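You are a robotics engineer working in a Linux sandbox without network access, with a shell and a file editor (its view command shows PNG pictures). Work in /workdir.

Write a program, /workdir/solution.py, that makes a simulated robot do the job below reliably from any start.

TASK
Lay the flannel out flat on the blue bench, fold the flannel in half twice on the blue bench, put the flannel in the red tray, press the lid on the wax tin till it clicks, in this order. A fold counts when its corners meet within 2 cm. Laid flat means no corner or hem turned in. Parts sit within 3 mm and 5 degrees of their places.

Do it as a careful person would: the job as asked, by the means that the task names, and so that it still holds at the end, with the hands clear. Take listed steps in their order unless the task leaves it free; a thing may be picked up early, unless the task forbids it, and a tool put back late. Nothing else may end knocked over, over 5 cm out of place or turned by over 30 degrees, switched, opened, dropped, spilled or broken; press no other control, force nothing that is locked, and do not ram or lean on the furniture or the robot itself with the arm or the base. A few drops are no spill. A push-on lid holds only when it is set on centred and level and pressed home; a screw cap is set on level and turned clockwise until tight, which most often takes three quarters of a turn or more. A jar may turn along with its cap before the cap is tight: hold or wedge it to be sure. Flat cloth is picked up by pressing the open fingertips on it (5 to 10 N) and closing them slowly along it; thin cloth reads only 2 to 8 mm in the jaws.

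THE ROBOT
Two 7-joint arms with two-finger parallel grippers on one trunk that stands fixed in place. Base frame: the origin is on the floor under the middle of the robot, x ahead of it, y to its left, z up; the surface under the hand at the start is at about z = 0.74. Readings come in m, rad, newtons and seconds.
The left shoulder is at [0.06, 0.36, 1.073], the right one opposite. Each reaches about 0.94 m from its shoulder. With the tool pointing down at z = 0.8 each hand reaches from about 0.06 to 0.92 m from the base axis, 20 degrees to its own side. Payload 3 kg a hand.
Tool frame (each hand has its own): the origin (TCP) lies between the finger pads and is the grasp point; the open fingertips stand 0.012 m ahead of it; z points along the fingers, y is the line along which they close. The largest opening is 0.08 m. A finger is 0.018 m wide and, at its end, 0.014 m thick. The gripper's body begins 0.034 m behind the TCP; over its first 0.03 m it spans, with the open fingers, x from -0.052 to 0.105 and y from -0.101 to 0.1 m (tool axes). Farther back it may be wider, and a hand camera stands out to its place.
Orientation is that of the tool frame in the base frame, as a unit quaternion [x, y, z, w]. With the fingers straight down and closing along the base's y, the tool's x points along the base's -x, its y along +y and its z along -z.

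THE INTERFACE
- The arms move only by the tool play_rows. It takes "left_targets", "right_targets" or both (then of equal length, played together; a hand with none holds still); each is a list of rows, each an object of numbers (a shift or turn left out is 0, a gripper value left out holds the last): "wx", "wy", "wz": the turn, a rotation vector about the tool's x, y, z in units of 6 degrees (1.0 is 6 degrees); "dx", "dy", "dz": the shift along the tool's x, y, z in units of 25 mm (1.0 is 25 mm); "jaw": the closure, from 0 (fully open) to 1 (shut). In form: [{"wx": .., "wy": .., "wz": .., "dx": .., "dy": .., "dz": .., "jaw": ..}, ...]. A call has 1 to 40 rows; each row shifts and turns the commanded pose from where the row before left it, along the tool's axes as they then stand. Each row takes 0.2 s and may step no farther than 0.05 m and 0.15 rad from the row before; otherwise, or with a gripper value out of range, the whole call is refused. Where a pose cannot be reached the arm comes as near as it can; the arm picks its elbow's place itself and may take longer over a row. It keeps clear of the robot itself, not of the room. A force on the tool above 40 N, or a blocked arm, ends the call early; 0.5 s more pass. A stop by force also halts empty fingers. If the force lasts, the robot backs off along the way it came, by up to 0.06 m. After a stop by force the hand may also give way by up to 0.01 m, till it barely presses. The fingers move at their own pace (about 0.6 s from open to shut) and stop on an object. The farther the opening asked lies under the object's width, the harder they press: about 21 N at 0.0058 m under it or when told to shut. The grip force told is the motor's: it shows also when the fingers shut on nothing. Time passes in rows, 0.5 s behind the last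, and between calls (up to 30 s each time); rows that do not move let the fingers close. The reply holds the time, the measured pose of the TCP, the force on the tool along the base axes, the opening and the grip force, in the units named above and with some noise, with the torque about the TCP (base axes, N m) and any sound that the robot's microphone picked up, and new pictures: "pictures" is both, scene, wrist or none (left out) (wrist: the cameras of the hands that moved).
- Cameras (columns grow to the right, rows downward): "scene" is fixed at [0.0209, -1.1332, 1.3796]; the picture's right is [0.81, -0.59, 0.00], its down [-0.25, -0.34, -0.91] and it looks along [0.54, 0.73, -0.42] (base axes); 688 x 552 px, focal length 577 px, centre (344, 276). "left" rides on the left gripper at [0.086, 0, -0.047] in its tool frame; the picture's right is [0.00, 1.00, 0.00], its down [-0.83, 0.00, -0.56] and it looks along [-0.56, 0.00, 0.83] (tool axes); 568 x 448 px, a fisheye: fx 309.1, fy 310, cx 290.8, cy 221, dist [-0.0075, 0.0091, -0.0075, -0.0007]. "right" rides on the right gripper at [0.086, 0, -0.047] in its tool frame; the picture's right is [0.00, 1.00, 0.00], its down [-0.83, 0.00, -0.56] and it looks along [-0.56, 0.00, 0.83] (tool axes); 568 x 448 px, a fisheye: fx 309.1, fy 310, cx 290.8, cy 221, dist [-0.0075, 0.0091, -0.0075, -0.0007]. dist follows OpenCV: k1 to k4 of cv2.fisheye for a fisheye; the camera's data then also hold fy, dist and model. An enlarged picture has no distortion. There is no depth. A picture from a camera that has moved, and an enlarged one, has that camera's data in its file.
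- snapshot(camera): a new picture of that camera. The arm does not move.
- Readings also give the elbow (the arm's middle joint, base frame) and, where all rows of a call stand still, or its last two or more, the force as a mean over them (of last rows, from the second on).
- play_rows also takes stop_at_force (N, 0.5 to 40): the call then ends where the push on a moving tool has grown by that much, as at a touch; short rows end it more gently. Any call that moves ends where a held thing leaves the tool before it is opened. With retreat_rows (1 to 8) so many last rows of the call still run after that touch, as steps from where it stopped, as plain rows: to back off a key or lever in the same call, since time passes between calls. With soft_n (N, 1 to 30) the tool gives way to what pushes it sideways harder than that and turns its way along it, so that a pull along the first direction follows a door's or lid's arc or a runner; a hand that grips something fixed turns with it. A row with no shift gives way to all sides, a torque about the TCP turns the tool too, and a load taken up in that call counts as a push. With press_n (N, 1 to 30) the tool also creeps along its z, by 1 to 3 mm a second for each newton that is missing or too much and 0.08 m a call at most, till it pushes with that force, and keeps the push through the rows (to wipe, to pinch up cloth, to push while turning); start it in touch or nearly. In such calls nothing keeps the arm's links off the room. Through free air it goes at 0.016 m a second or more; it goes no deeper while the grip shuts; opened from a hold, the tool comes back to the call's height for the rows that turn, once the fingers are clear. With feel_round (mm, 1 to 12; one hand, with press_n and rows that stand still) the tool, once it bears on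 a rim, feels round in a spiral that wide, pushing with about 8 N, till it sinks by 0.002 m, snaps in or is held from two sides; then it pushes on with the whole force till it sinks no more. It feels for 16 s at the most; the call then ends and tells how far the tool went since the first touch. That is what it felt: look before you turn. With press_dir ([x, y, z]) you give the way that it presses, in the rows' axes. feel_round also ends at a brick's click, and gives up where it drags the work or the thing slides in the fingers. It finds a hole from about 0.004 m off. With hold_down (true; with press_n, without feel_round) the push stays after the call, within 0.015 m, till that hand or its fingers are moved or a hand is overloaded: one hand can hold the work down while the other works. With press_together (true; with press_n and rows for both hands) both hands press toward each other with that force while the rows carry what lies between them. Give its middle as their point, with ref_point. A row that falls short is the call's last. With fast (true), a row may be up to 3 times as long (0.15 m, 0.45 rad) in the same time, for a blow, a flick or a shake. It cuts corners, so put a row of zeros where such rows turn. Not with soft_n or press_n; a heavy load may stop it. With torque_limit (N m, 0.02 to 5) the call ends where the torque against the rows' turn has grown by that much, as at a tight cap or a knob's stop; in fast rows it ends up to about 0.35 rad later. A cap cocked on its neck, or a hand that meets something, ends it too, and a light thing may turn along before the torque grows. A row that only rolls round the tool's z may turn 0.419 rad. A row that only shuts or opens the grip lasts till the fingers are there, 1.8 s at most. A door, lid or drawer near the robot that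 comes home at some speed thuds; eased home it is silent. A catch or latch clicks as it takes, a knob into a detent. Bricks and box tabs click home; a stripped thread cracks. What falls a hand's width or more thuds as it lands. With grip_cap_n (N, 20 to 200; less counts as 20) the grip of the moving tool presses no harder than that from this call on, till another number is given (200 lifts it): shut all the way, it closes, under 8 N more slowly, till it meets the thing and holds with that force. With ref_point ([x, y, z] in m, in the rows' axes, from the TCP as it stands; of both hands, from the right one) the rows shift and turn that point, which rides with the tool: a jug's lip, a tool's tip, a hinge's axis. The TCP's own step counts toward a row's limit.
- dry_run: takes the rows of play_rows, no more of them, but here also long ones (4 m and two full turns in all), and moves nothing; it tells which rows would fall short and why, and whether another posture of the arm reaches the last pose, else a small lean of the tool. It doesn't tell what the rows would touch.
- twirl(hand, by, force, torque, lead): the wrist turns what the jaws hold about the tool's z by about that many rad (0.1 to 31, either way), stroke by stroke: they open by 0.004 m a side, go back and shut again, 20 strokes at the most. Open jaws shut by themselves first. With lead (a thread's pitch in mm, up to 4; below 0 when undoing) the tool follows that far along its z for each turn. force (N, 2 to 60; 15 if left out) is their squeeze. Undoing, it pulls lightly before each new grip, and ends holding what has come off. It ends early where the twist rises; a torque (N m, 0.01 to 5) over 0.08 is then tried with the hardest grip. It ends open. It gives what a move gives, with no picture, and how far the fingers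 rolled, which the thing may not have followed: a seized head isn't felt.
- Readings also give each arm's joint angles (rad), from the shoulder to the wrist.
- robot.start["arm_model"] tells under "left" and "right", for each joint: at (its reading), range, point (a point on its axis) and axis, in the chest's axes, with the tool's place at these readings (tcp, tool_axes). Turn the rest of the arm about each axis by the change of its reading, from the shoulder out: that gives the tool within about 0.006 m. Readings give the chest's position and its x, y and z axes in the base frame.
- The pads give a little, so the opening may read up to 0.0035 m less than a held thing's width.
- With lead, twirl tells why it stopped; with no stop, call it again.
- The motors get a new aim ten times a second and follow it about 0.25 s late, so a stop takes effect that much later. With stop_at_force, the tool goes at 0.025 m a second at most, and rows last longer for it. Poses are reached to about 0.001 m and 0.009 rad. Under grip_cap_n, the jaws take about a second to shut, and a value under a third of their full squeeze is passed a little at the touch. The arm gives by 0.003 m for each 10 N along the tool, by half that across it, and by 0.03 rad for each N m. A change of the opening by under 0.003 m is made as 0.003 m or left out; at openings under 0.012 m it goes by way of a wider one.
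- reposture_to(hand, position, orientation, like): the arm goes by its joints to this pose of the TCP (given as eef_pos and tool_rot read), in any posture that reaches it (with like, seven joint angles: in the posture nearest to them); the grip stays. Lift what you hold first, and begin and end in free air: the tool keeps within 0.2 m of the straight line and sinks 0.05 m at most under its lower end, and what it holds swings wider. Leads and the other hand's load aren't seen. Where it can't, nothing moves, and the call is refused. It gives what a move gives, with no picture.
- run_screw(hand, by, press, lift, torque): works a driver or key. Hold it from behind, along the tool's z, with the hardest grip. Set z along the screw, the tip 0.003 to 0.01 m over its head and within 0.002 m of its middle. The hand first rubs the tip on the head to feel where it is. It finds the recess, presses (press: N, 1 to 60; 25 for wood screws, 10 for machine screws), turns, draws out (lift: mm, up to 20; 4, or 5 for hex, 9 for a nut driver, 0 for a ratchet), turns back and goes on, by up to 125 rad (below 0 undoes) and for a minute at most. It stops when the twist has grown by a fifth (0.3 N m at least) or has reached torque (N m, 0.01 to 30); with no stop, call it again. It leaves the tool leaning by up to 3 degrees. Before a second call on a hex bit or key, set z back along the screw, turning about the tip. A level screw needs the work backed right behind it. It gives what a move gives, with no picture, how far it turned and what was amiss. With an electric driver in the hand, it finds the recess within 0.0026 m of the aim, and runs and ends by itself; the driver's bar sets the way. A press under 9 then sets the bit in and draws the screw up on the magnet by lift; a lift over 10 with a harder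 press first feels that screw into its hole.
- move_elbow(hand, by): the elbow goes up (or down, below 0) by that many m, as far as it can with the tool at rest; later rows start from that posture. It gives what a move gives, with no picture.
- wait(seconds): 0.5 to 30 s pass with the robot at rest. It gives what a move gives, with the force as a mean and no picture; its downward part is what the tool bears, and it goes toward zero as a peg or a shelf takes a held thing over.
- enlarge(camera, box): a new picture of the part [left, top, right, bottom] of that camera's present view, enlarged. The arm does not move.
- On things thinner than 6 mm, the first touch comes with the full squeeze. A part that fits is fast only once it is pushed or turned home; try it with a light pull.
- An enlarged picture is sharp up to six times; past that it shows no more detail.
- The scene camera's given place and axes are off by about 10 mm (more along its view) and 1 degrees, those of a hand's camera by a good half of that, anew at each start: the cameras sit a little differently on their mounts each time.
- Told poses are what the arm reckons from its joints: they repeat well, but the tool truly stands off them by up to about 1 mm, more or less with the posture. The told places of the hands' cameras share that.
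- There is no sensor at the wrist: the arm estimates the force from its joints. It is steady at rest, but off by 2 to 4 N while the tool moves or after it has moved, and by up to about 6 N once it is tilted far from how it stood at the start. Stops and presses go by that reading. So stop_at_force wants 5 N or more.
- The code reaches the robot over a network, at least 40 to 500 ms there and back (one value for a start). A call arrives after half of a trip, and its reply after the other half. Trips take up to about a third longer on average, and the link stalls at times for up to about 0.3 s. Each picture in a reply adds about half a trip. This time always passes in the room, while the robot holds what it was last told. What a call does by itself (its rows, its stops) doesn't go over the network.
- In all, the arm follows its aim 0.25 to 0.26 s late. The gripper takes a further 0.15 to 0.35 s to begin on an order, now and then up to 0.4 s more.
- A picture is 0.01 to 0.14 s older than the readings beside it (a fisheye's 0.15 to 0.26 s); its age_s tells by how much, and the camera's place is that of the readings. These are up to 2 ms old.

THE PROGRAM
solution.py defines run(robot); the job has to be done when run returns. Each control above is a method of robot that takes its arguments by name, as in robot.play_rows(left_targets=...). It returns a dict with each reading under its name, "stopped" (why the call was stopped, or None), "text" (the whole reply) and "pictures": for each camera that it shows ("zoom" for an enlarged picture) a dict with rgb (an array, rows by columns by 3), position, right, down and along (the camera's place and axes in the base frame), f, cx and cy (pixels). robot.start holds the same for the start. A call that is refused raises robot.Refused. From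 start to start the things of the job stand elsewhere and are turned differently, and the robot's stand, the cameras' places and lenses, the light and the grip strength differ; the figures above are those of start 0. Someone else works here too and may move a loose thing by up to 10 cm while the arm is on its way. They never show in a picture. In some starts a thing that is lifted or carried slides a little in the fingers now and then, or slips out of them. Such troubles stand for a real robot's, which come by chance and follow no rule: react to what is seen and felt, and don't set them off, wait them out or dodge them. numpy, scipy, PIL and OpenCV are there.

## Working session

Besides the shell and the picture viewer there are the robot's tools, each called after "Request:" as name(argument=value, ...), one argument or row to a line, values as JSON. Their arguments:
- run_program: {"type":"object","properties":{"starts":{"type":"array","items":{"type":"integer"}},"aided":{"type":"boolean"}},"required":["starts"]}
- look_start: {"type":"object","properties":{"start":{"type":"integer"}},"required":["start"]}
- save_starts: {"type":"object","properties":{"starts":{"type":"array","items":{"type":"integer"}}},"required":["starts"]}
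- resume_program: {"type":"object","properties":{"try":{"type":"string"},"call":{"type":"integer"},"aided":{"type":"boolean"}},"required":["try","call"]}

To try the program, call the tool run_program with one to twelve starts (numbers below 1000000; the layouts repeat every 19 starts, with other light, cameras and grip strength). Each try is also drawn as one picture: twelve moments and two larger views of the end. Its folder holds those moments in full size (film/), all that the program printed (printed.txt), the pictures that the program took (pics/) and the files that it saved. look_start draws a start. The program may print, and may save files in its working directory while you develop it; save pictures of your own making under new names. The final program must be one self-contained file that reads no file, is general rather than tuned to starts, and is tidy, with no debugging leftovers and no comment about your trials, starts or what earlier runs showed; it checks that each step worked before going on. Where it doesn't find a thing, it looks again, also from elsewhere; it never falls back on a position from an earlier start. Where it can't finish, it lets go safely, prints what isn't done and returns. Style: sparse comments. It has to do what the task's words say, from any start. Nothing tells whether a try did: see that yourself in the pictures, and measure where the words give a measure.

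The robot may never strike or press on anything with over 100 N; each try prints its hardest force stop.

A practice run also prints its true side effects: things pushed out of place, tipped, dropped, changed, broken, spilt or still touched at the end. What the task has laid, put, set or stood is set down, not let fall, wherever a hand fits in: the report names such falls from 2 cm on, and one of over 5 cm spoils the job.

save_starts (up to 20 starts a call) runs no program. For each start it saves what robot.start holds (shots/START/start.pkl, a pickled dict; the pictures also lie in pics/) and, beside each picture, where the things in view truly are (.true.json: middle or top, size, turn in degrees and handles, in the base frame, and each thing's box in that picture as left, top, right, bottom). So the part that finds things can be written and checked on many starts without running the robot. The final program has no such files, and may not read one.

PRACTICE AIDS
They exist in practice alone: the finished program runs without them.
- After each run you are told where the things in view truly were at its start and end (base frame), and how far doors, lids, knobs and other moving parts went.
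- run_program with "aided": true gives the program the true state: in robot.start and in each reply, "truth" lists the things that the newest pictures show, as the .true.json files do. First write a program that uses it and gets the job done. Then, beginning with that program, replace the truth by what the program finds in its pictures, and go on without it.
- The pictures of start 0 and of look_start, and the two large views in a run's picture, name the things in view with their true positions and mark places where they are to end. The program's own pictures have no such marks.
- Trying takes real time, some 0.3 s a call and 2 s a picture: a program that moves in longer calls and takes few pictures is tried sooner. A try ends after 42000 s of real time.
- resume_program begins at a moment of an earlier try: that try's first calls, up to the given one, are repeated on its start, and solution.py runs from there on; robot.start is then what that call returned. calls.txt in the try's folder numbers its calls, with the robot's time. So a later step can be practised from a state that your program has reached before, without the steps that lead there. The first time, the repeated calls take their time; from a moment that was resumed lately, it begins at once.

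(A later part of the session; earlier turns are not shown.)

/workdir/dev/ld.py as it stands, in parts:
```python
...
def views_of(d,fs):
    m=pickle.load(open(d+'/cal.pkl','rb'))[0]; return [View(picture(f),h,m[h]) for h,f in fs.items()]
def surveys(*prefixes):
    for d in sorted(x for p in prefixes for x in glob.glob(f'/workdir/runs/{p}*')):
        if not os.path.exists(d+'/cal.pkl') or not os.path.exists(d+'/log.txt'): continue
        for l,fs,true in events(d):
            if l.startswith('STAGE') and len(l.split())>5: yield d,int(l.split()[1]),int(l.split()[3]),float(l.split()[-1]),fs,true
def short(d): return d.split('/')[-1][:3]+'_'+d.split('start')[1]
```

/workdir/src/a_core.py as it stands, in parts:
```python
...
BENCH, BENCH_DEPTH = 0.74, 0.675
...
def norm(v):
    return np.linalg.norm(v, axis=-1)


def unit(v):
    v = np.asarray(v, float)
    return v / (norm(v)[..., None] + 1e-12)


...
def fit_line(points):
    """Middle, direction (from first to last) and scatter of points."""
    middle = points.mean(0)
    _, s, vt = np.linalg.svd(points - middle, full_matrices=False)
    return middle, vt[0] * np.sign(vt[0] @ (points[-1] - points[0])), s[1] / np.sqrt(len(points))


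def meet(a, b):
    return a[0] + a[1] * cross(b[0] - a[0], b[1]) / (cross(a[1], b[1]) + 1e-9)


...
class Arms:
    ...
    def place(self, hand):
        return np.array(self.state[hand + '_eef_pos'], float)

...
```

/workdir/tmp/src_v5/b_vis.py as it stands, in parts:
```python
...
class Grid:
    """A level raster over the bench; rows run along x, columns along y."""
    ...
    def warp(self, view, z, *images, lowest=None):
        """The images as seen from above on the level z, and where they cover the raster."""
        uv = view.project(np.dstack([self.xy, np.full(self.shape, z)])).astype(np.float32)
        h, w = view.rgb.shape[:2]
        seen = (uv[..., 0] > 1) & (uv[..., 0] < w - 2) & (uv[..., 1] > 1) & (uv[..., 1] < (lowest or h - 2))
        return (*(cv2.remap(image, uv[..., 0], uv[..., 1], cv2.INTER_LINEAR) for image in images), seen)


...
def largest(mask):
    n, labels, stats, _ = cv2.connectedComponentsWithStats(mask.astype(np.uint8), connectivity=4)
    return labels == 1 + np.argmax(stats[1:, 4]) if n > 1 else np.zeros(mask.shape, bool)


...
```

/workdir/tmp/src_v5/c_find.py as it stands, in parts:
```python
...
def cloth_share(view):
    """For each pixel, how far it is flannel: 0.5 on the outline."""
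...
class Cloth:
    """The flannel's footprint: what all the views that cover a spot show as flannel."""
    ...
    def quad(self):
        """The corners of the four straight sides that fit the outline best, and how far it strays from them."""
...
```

```bash
cd /workdir/dev; cat > co.py <<'E'
from ld import *
def corner_shape(cloth, views, corner):
    line = cloth.line
    k = norm(line - corner).argmin()
    sides = [fit_line(line[(k + way * np.arange(24, 65)) % len(line)]) for way in (-1, 1)]
    point, out = meet(*sides), -unit(sides[0][1] + sides[1][1])
    grid = Grid(point - 0.03, point + 0.03, 0.0005)
    rows = []
    for v in views:
        share, seen = grid.warp(v, cloth.z, cloth_share(v), lowest=v.above_fingers)
        reach = ((grid.xy - point) @ out)[largest(share > 0.5)]
        if seen.all() and len(reach): rows.append(((point - v.place[:2]) @ out / (v.place[2] - cloth.z), reach.max()))
    if len(rows) < 2: return point, out, -rows[0][1] if rows else 0, 0, rows
    h, r = np.polyfit(*np.array(rows).T, 1)
    return point, out, -r, h, rows
R=[]
for d,stage,call,area,fs,true in surveys('035','025','019','012'):
    if not 0.94<area<1.06 or len(fs)<2 or true is None: continue
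    views=views_of(d,fs); cloth=Cloth(views,BENCH+0.002); corners,stray=cloth.quad()
    if stray>0.02: continue
    s=''
    for c in corners:
        p,out,short_,h,rows=corner_shape(cloth,views,c)
        t=true[norm(true[:,:2]-p).argmin()]
        R.append(((p-t[:2])@out*1e3,(t[2]-BENCH)*1e3,short_*1e3,h*1e3,norm(cloth.line-c).min()*1e3,len(rows)))
        s+=' | T %3.0f z%2.0f M %3.0f h%3.0f b%2.0f n%d'%R[-1]
    print(short(d),call,stage,s)
E
python3 co.py | cut -c1-150
```

```text
012_0 69 -1  | T  -3 z 1 M   1 h  2 b 3 n2 | T  -4 z 1 M  -1 h  0 b 3 n2 | T   4 z 1 M   5 h  2 b 3 n2 | T  24 z12 M  14 h  5 b12 n2
012_0 88 -1  | T  -0 z 1 M   4 h  0 b 3 n2 | T   1 z 1 M   4 h -1 b 4 n2 | T   5 z 1 M   6 h  1 b 3 n2 | T  25 z13 M  15 h  6 b13 n2
012_0 104 -1  | T  -1 z 1 M   2 h  1 b 3 n2 | T  -3 z 1 M  -1 h -1 b 2 n2 | T   5 z 1 M   6 h  1 b 6 n2 | T  25 z13 M  15 h  7 b15 n2
012_0 125 -1  | T   1 z 2 M   4 h  1 b 4 n2 | T  -0 z 1 M   2 h -2 b 4 n2 | T   3 z 1 M   5 h  0 b 3 n2 | T  25 z13 M  15 h  6 b13 n2
012_0 143 -1  | T  -1 z 2 M   1 h -1 b 3 n2 | T   2 z 1 M   2 h -3 b 5 n2 | T   1 z 1 M   1 h  0 b 3 n2 | T  20 z12 M  11 h  7 b12 n2
012_1 71 0  | T  -5 z 1 M   0 h  4 b 2 n2 | T  -3 z 1 M  -0 h  3 b 1 n2 | T  -0 z 1 M   2 h  4 b 2 n2 | T  -4 z 1 M   0 h  3 b 4 n2
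012_10 67 0  | T   2 z10 M   3 h  5 b 6 n2 | T   1 z12 M   3 h  8 b 4 n2 | T   2 z 1 M   2 h -6 b 6 n2 | T   0 z 1 M   5 h  3 b 2 n2
012_11 49 -1  | T  -1 z 1 M   4 h  2 b 3 n2 | T   1 z 1 M   4 h -0 b 2 n2 | T   2 z 1 M   4 h  1 b 6 n2 | T  13 z 1 M  12 h  1 b20 n2
012_11 68 -1  | T   0 z 1 M   5 h  3 b 4 n2 | T  -0 z 1 M   3 h -0 b 3 n2 | T   1 z 1 M   3 h -0 b 6 n2 | T  13 z 1 M  12 h  2 b20 n2
012_11 87 -1  | T   2 z 1 M   6 h  3 b12 n2 | T   0 z 1 M   2 h  1 b 4 n2 | T  -4 z 1 M  -1 h  1 b 4 n2 | T  25 z 1 M   1 h  1 b 9 n2
012_11 104 -1  | T   2 z 1 M   4 h  0 b 6 n2 | T   0 z 1 M   3 h  3 b 4 n2 | T  -6 z 1 M  -5 h -2 b 3 n2 | T  19 z 1 M  19 h  6 b21 n2
012_11 121 -1  | T  -2 z 1 M   2 h  3 b 3 n2 | T   0 z 1 M   3 h -0 b 5 n2 | T  -3 z 1 M  -1 h  1 b 3 n2 | T  20 z 1 M  19 h  2 b20 n2
012_11 141 -1  | T   0 z 1 M   4 h  3 b 8 n2 | T   1 z 1 M   3 h  2 b 5 n2 | T   9 z 1 M  -2 h 16 b 8 n2 | T  25 z 1 M   6 h  4 b28 n2
012_3 57 0  | T  -6 z 1 M  -3 h -3 b 2 n2 | T  -0 z 4 M  -1 h -3 b 2 n2 | T   1 z 4 M   1 h  2 b 0 n2 | T   0 z 1 M   1 h -2 b 3 n2
012_4 58 -1  | T  24 z24 M  24 h 21 b20 n2 | T  -1 z 3 M   1 h  4 b 2 n2 | T   2 z 3 M   2 h  2 b 1 n2 | T   0 z 1 M   5 h  4 b 3 n2
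012_4 77 -1  | T  22 z25 M  25 h 26 b19 n2 | T  -0 z 3 M   1 h  4 b 2 n2 | T  -0 z 2 M   1 h  2 b 1 n2 | T   1 z 1 M   5 h  4 b 3 n2
012_4 95 -1  | T  -4 z 2 M  -2 h  1 b 2 n2 | T   1 z 3 M   2 h  2 b 2 n2 | T   1 z 1 M   5 h  4 b11 n2 | T  17 z 1 M   7 h  9 b19 n2
012_4 114 -1  | T  14 z23 M  18 h 22 b15 n2 | T  -2 z 2 M   1 h  3 b 4 n2 | T  -1 z 3 M  -1 h  1 b 0 n2 | T   2 z 1 M   6 h  4 b 3 n2
012_4 134 -1  | T  11 z22 M  14 h 20 b12 n2 | T  -3 z 2 M  -0 h  3 b 4 n2 | T   1 z 2 M   1 h  0 b 1 n2 | T  -1 z 1 M   3 h  3 b 1 n2
012_4 148 -1  | T  -6 z 2 M  -4 h  4 b 3 n2 | T   1 z 2 M   4 h  3 b 1 n2 | T   1 z 1 M   4 h  2 b 2 n2 | T  17 z13 M  13 h 10 b15 n2
012_5 70 0  | T  -1 z 1 M   3 h -1 b 2 n2 | T  -1 z 1 M   1 h  1 b 2 n2 | T  -3 z 1 M  -2 h  2 b 0 n2 | T   0 z 6 M   3 h  2 b 2 n2
012_6 88 0  | T   1 z 2 M   3 h -2 b 3 n2 | T  -5 z 1 M  -2 h -3 b 7 n2 | T   1 z 1 M   4 h -1 b 7 n2 | T  -0 z 1 M  -1 h  0 b 2 n1
012_8 104 0  | T  -2 z 1 M   1 h -1 b 3 n2 | T  -1 z 1 M   1 h  3 b 3 n2 | T  -0 z 2 M   0 h  4 b 2 n2 | T  -3 z 4 M   0 h  4 b 3 n2
012_9 93 0  | T  -4 z 1 M  -1 h  1 b 3 n2 | T  -2 z14 M   3 h 12 b 5 n2 | T  -3 z 5 M   1 h  3 b 4 n2 | T   1 z 1 M   3 h  1 b 5 n2
019_1 39 0  | T  -7 z 1 M  -4 h -1 b 1 n2 | T  -1 z 1 M   1 h  0 b 2 n2 | T   3 z 1 M   4 h -0 b 2 n2 | T  -0 z14 M   2 h 11 b 7 n2
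019_1 75 0  | T  -2 z 5 M   1 h  2 b 3 n2 | T   0 z 1 M   4 h  1 b 6 n2 | T   3 z14 M   3 h  7 b 4 n2 | T   1 z 1 M   1 h  0 b 4 n2
019_11 92 0  | T  -3 z 1 M   0 h  2 b 6 n2 | T  -2 z 1 M   1 h  1 b 4 n2 | T  -3 z 1 M  -0 h  2 b 5 n2 | T  -3 z 1 M  -2 h  1 b 3 n2
019_12 76 0  | T  -2 z 8 M   1 h  5 b 1 n2 | T  -2 z 1 M   0 h -1 b 2 n2 | T  -1 z 2 M  -0 h  2 b 1 n2 | T  -7 z 4 M  -7 h  1 b 1 n2
019_3 88 -1  | T  -7 z 1 M  -1 h  5 b 2 n2 | T  13 z15 M  10 h  0 b12 n1 | T   0 z 5 M   6 h  9 b 3 n2 | T   3 z 1 M   4 h  1 b 6 n2
019_3 118 0  | T   5 z16 M   6 h  9 b 6 n2 | T  -2 z 3 M   1 h -1 b 2 n2 | T  -1 z 1 M   2 h  2 b 2 n2 | T  -4 z 3 M  -1 h  3 b 3 n2
019_3 147 0  | T  -4 z 3 M  -0 h  2 b 3 n2 | T   5 z16 M   7 h 10 b 8 n2 | T  -2 z 4 M   1 h  2 b 2 n2 | T  -2 z 1 M   1 h  2 b 3 n2
025_20 59 0  | T  14 z13 M  11 h  8 b12 n2 | T  -2 z 1 M   1 h  1 b 3 n2 | T  -5 z 1 M  -2 h -3 b 2 n2 | T  -1 z 1 M   3 h  3 b 3 n2
025_20 151 0  | T  -1 z 1 M   2 h  2 b 3 n2 | T   0 z 1 M   2 h -0 b 4 n2 | T  12 z18 M  12 h 14 b 9 n2 | T  -2 z 1 M  -0 h  2 b 4 n2
025_21 117 0  | T  -8 z 1 M  -7 h  1 b 3 n2 | T   1 z 8 M   7 h 11 b 7 n2 | T  -4 z 5 M  -1 h  1 b 2 n2 | T  19 z14 M   9 h 13 b13 n2
025_21 152 -1  | T  12 z18 M   9 h 10 b16 n2 | T  10 z 1 M   9 h  4 b13 n2 | T  -3 z 7 M   4 h  8 b 4 n2 | T  -6 z 7 M  -1 h  4 b 3 n2
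025_21 173 0  | T  -2 z 3 M  -1 h -2 b 4 n2 | T  -3 z 7 M  -1 h  1 b 1 n2 | T  -2 z12 M  -1 h  3 b 1 n2 | T  15 z18 M  11 h  5 b12 n2
025_25 119 0  | T   5 z 1 M   9 h  1 b 1 n2 | T   4 z 4 M   2 h -1 b 5 n2 | T  -6 z 1 M  -1 h  3 b 6 n2 | T  -0 z 1 M   2 h  0 b 6 n1
025_25 150 0  | T  -1 z 1 M   2 h -1 b 7 n2 | T   2 z 1 M   4 h -0 b 3 n2 | T   3 z11 M   3 h  7 b 5 n2 | T  -5 z 1 M  -3 h  1 b 3 n2
025_28 69 0  | T  -4 z 2 M  -1 h -1 b 3 n2 | T  -3 z 1 M   0 h  1 b 2 n2 | T  -2 z 4 M  -1 h  2 b 1 n2 | T   1 z 1 M   3 h  0 b 3 n2
025_28 161 -1  | T  -5 z 1 M  -1 h  3 b 2 n2 | T   2 z 4 M   3 h  3 b 3 n2 | T   4 z 9 M   4 h  6 b 6 n2 | T  16 z 1 M   7 h  7 b19 n2
025_28 191 0  | T  -3 z 1 M   1 h  2 b 1 n2 | T  -3 z 3 M   0 h  3 b 0 n2 | T   1 z 8 M   3 h  8 b 4 n2 | T  -3 z 1 M  -1 h -0 b 3 n2
025_32 40 0  | T  -2 z 1 M   0 h -1 b 1 n2 | T  -0 z 1 M   2 h  0 b 6 n1 | T  -1 z 2 M   2 h  1 b 3 n2 | T   2 z 8 M   3 h  0 b 3 n1
025_32 106 -1  | T   0 z 9 M   2 h  5 b 6 n2 | T  48 z 4 M  26 h -1 b19 n2 | T  -1 z 1 M  -0 h -2 b 1 n2 | T  -3 z 1 M  -3 h -2 b 4 n2
025_32 135 -1  | T  -1 z 1 M   0 h -2 b 7 n2 | T   4 z 8 M   6 h  5 b 6 n2 | T  -2 z 4 M  -0 h  3 b 3 n2 | T   0 z 6 M   1 h  5 b 3 n2
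025_32 156 -1  | T   3 z 5 M   4 h  0 b 5 n2 | T   3 z 1 M   5 h  0 b 4 n1 | T   3 z 2 M   3 h -1 b 5 n2 | T  -2 z 4 M  -1 h  1 b 2 n2
025_32 175 0  | T  -0 z 1 M   1 h -2 b 4 n2 | T   2 z 3 M   3 h -0 b 4 n2 | T   1 z 5 M   2 h  2 b 1 n2 | T  -2 z 4 M  -0 h  2 b 3 n2
025_32 209 -1  | T   0 z 4 M   3 h  4 b 4 n2 | T  -3 z 1 M  -1 h  0 b 2 n1 | T   1 z 3 M   5 h  5 b 5 n2 | T  -2 z 5 M  -1 h  2 b 1 n2
025_37 111 -1  | T   2 z 3 M   0 h  0 b 5 n0 | T   0 z 5 M   1 h  3 b 5 n2 | T  -0 z10 M  -0 h  6 b 0 n2 | T   3 z 1 M   3 h -2 b 6 n2
025_37 159 0  | T   2 z 2 M   0 h  0 b 0 n0 | T  -2 z 4 M   0 h  4 b 5 n2 | T   1 z 6 M   1 h  3 b 4 n2 | T   3 z 1 M   6 h  2 b 2 n2
025_37 215 0  | T   4 z 1 M   5 h  0 b 1 n1 | T  -0 z 5 M  -0 h  4 b 3 n2 | T   0 z 6 M   1 h  1 b 2 n2 | T   1 z 1 M   4 h  0 b 2 n2
035_38 64 0  | T  -2 z 1 M  -0 h -1 b 2 n2 | T  -2 z 1 M   0 h -3 b 3 n2 | T   4 z 8 M   6 h  8 b 8 n2 | T  -2 z 1 M   1 h -1 b 2 n2
035_38 229 0  | T  -1 z 3 M   1 h  3 b 2 n2 | T   1 z 4 M   3 h  5 b 5 n2 | T  11 z 1 M  12 h  2 b10 n2 | T  -2 z 1 M   4 h  5 b 0 n2
035_40 138 0  | T   3 z14 M   4 h 10 b 6 n2 | T  -3 z 1 M  -3 h -4 b 4 n2 | T   2 z 1 M   2 h  3 b 3 n2 | T   1 z 1 M   2 h  4 b 4 n2
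035_40 176 0  | T   3 z14 M   5 h  9 b 9 n2 | T  -3 z 1 M  -3 h -3 b 2 n2 | T   0 z 1 M   1 h  2 b 2 n2 | T   0 z 1 M   3 h  4 b 5 n2
035_42 112 -1  | T  51 z 3 M  25 h  2 b19 n2 | T   4 z13 M   7 h  9 b10 n2 | T  18 z 1 M   9 h -0 b14 n2 | T   1 z10 M   4 h  9 b 4 n2
035_42 148 0  | T  -1 z 1 M   2 h  0 b 4 n2 | T   0 z 9 M   5 h  7 b 5 n2 | T  19 z 1 M  11 h  7 b 8 n2 | T   2 z10 M   4 h  8 b 4 n2
035_42 223 -1  | T  20 z 1 M  12 h  0 b12 n2 | T  -1 z 8 M   2 h  4 b 1 n2 | T  25 z 1 M  15 h  0 b15 n2 | T   3 z11 M   5 h  7 b 8 n2
035_43 71 0  | T   4 z 3 M   5 h -1 b 7 n2 | T  -2 z 3 M   0 h  1 b 4 n2 | T  -1 z 1 M   3 h  2 b 1 n2 | T  -3 z 5 M  -0 h  2 b 3 n2
035_44 81 0  | T   0 z 4 M   2 h  2 b 2 n2 | T   1 z16 M   3 h 11 b10 n2 | T  -4 z 3 M  -1 h  1 b 1 n2 | T  -6 z 1 M  -4 h -1 b 2 n2
035_44 202 -1  | T  -8 z 1 M  -5 h -1 b 4 n2 | T   4 z 5 M   8 h  2 b 7 n2 | T  19 z 1 M   8 h  7 b12 n2 | T   4 z 1 M   5 h  0 b 9 n1
035_44 222 0  | T   5 z 1 M   7 h  0 b 6 n1 | T  -5 z 1 M  -3 h -2 b 4 n2 | T   1 z 3 M   5 h  3 b 4 n2 | T  20 z 1 M   7 h  6 b 9 n2
035_45 153 -1  | T   1 z 1 M   1 h -1 b 7 n2 | T  -1 z 1 M   1 h  0 b 4 n1 | T   7 z16 M   8 h 14 b 0 n2 | T   0 z 4 M   3 h  5 b10 n2
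035_45 174 0  | T   4 z 1 M   6 h  2 b 2 n2 | T  -1 z 1 M   2 h -0 b 3 n2 | T  14 z13 M  13 h  7 b10 n2 | T   3 z 7 M   4 h  4 b 3 n2
035_47 61 -1  | T   0 z 6 M   2 h  4 b 9 n2 | T  -4 z 1 M  -2 h  0 b 1 n2 | T  -4 z 1 M  -2 h  1 b 2 n2 | T  50 z23 M  22 h 15 b25 n2
035_47 91 0  | T   1 z12 M   2 h 10 b 2 n2 | T  -1 z 1 M   1 h  1 b 2 n2 | T  -4 z 1 M  -2 h -0 b 0 n2 | T  10 z14 M  10 h 12 b 6 n2
035_47 200 0  | T   4 z 7 M   6 h  5 b 4 n2 | T  -2 z 3 M  -0 h  3 b 4 n2 | T   8 z12 M   6 h  7 b11 n2 | T  -2 z 1 M  -1 h -1 b 2 n2
035_52 58 -1  | T  43 z13 M   9 h  6 b26 n2 | T   1 z 1 M   3 h -1 b 3 n2 | T -10 z 2 M  -3 h  2 b 4 n2 | T  -9 z 1 M   8 h 11 b 4 n2
035_52 90 0  | T  -1 z12 M   1 h 11 b 2 n2 | T   1 z 1 M   3 h  2 b 3 n2 | T  -8 z 1 M  -5 h -1 b 2 n2 | T   1 z 2 M   6 h  6 b 1 n2
035_55 122 0  | T  -1 z 1 M   0 h  0 b 2 n2 | T   8 z12 M   7 h  7 b 9 n2 | T  -3 z11 M  -1 h  8 b 1 n2 | T  10 z12 M   9 h  5 b 9 n2
035_56 96 0  | T  -1 z10 M   0 h  6 b 6 n2 | T  -1 z 7 M   3 h  5 b 6 n2 | T  -1 z 3 M   0 h  1 b 3 n2 | T  12 z11 M   0 h  0 b 3 n0
035_56 155 0  | T  -4 z 5 M  -2 h  2 b 2 n2 | T  -1 z 3 M   2 h  1 b 4 n2 | T   1 z 1 M   1 h -2 b 2 n2 | T  11 z 9 M   0 h  0 b 3 n0
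035_56 237 0  | T  -0 z 6 M   2 h  5 b 2 n2 | T   0 z 5 M   1 h  3 b 0 n2 | T   2 z 1 M   3 h  2 b 1 n2 | T   4 z 7 M   1 h  3 b 4 n2
```

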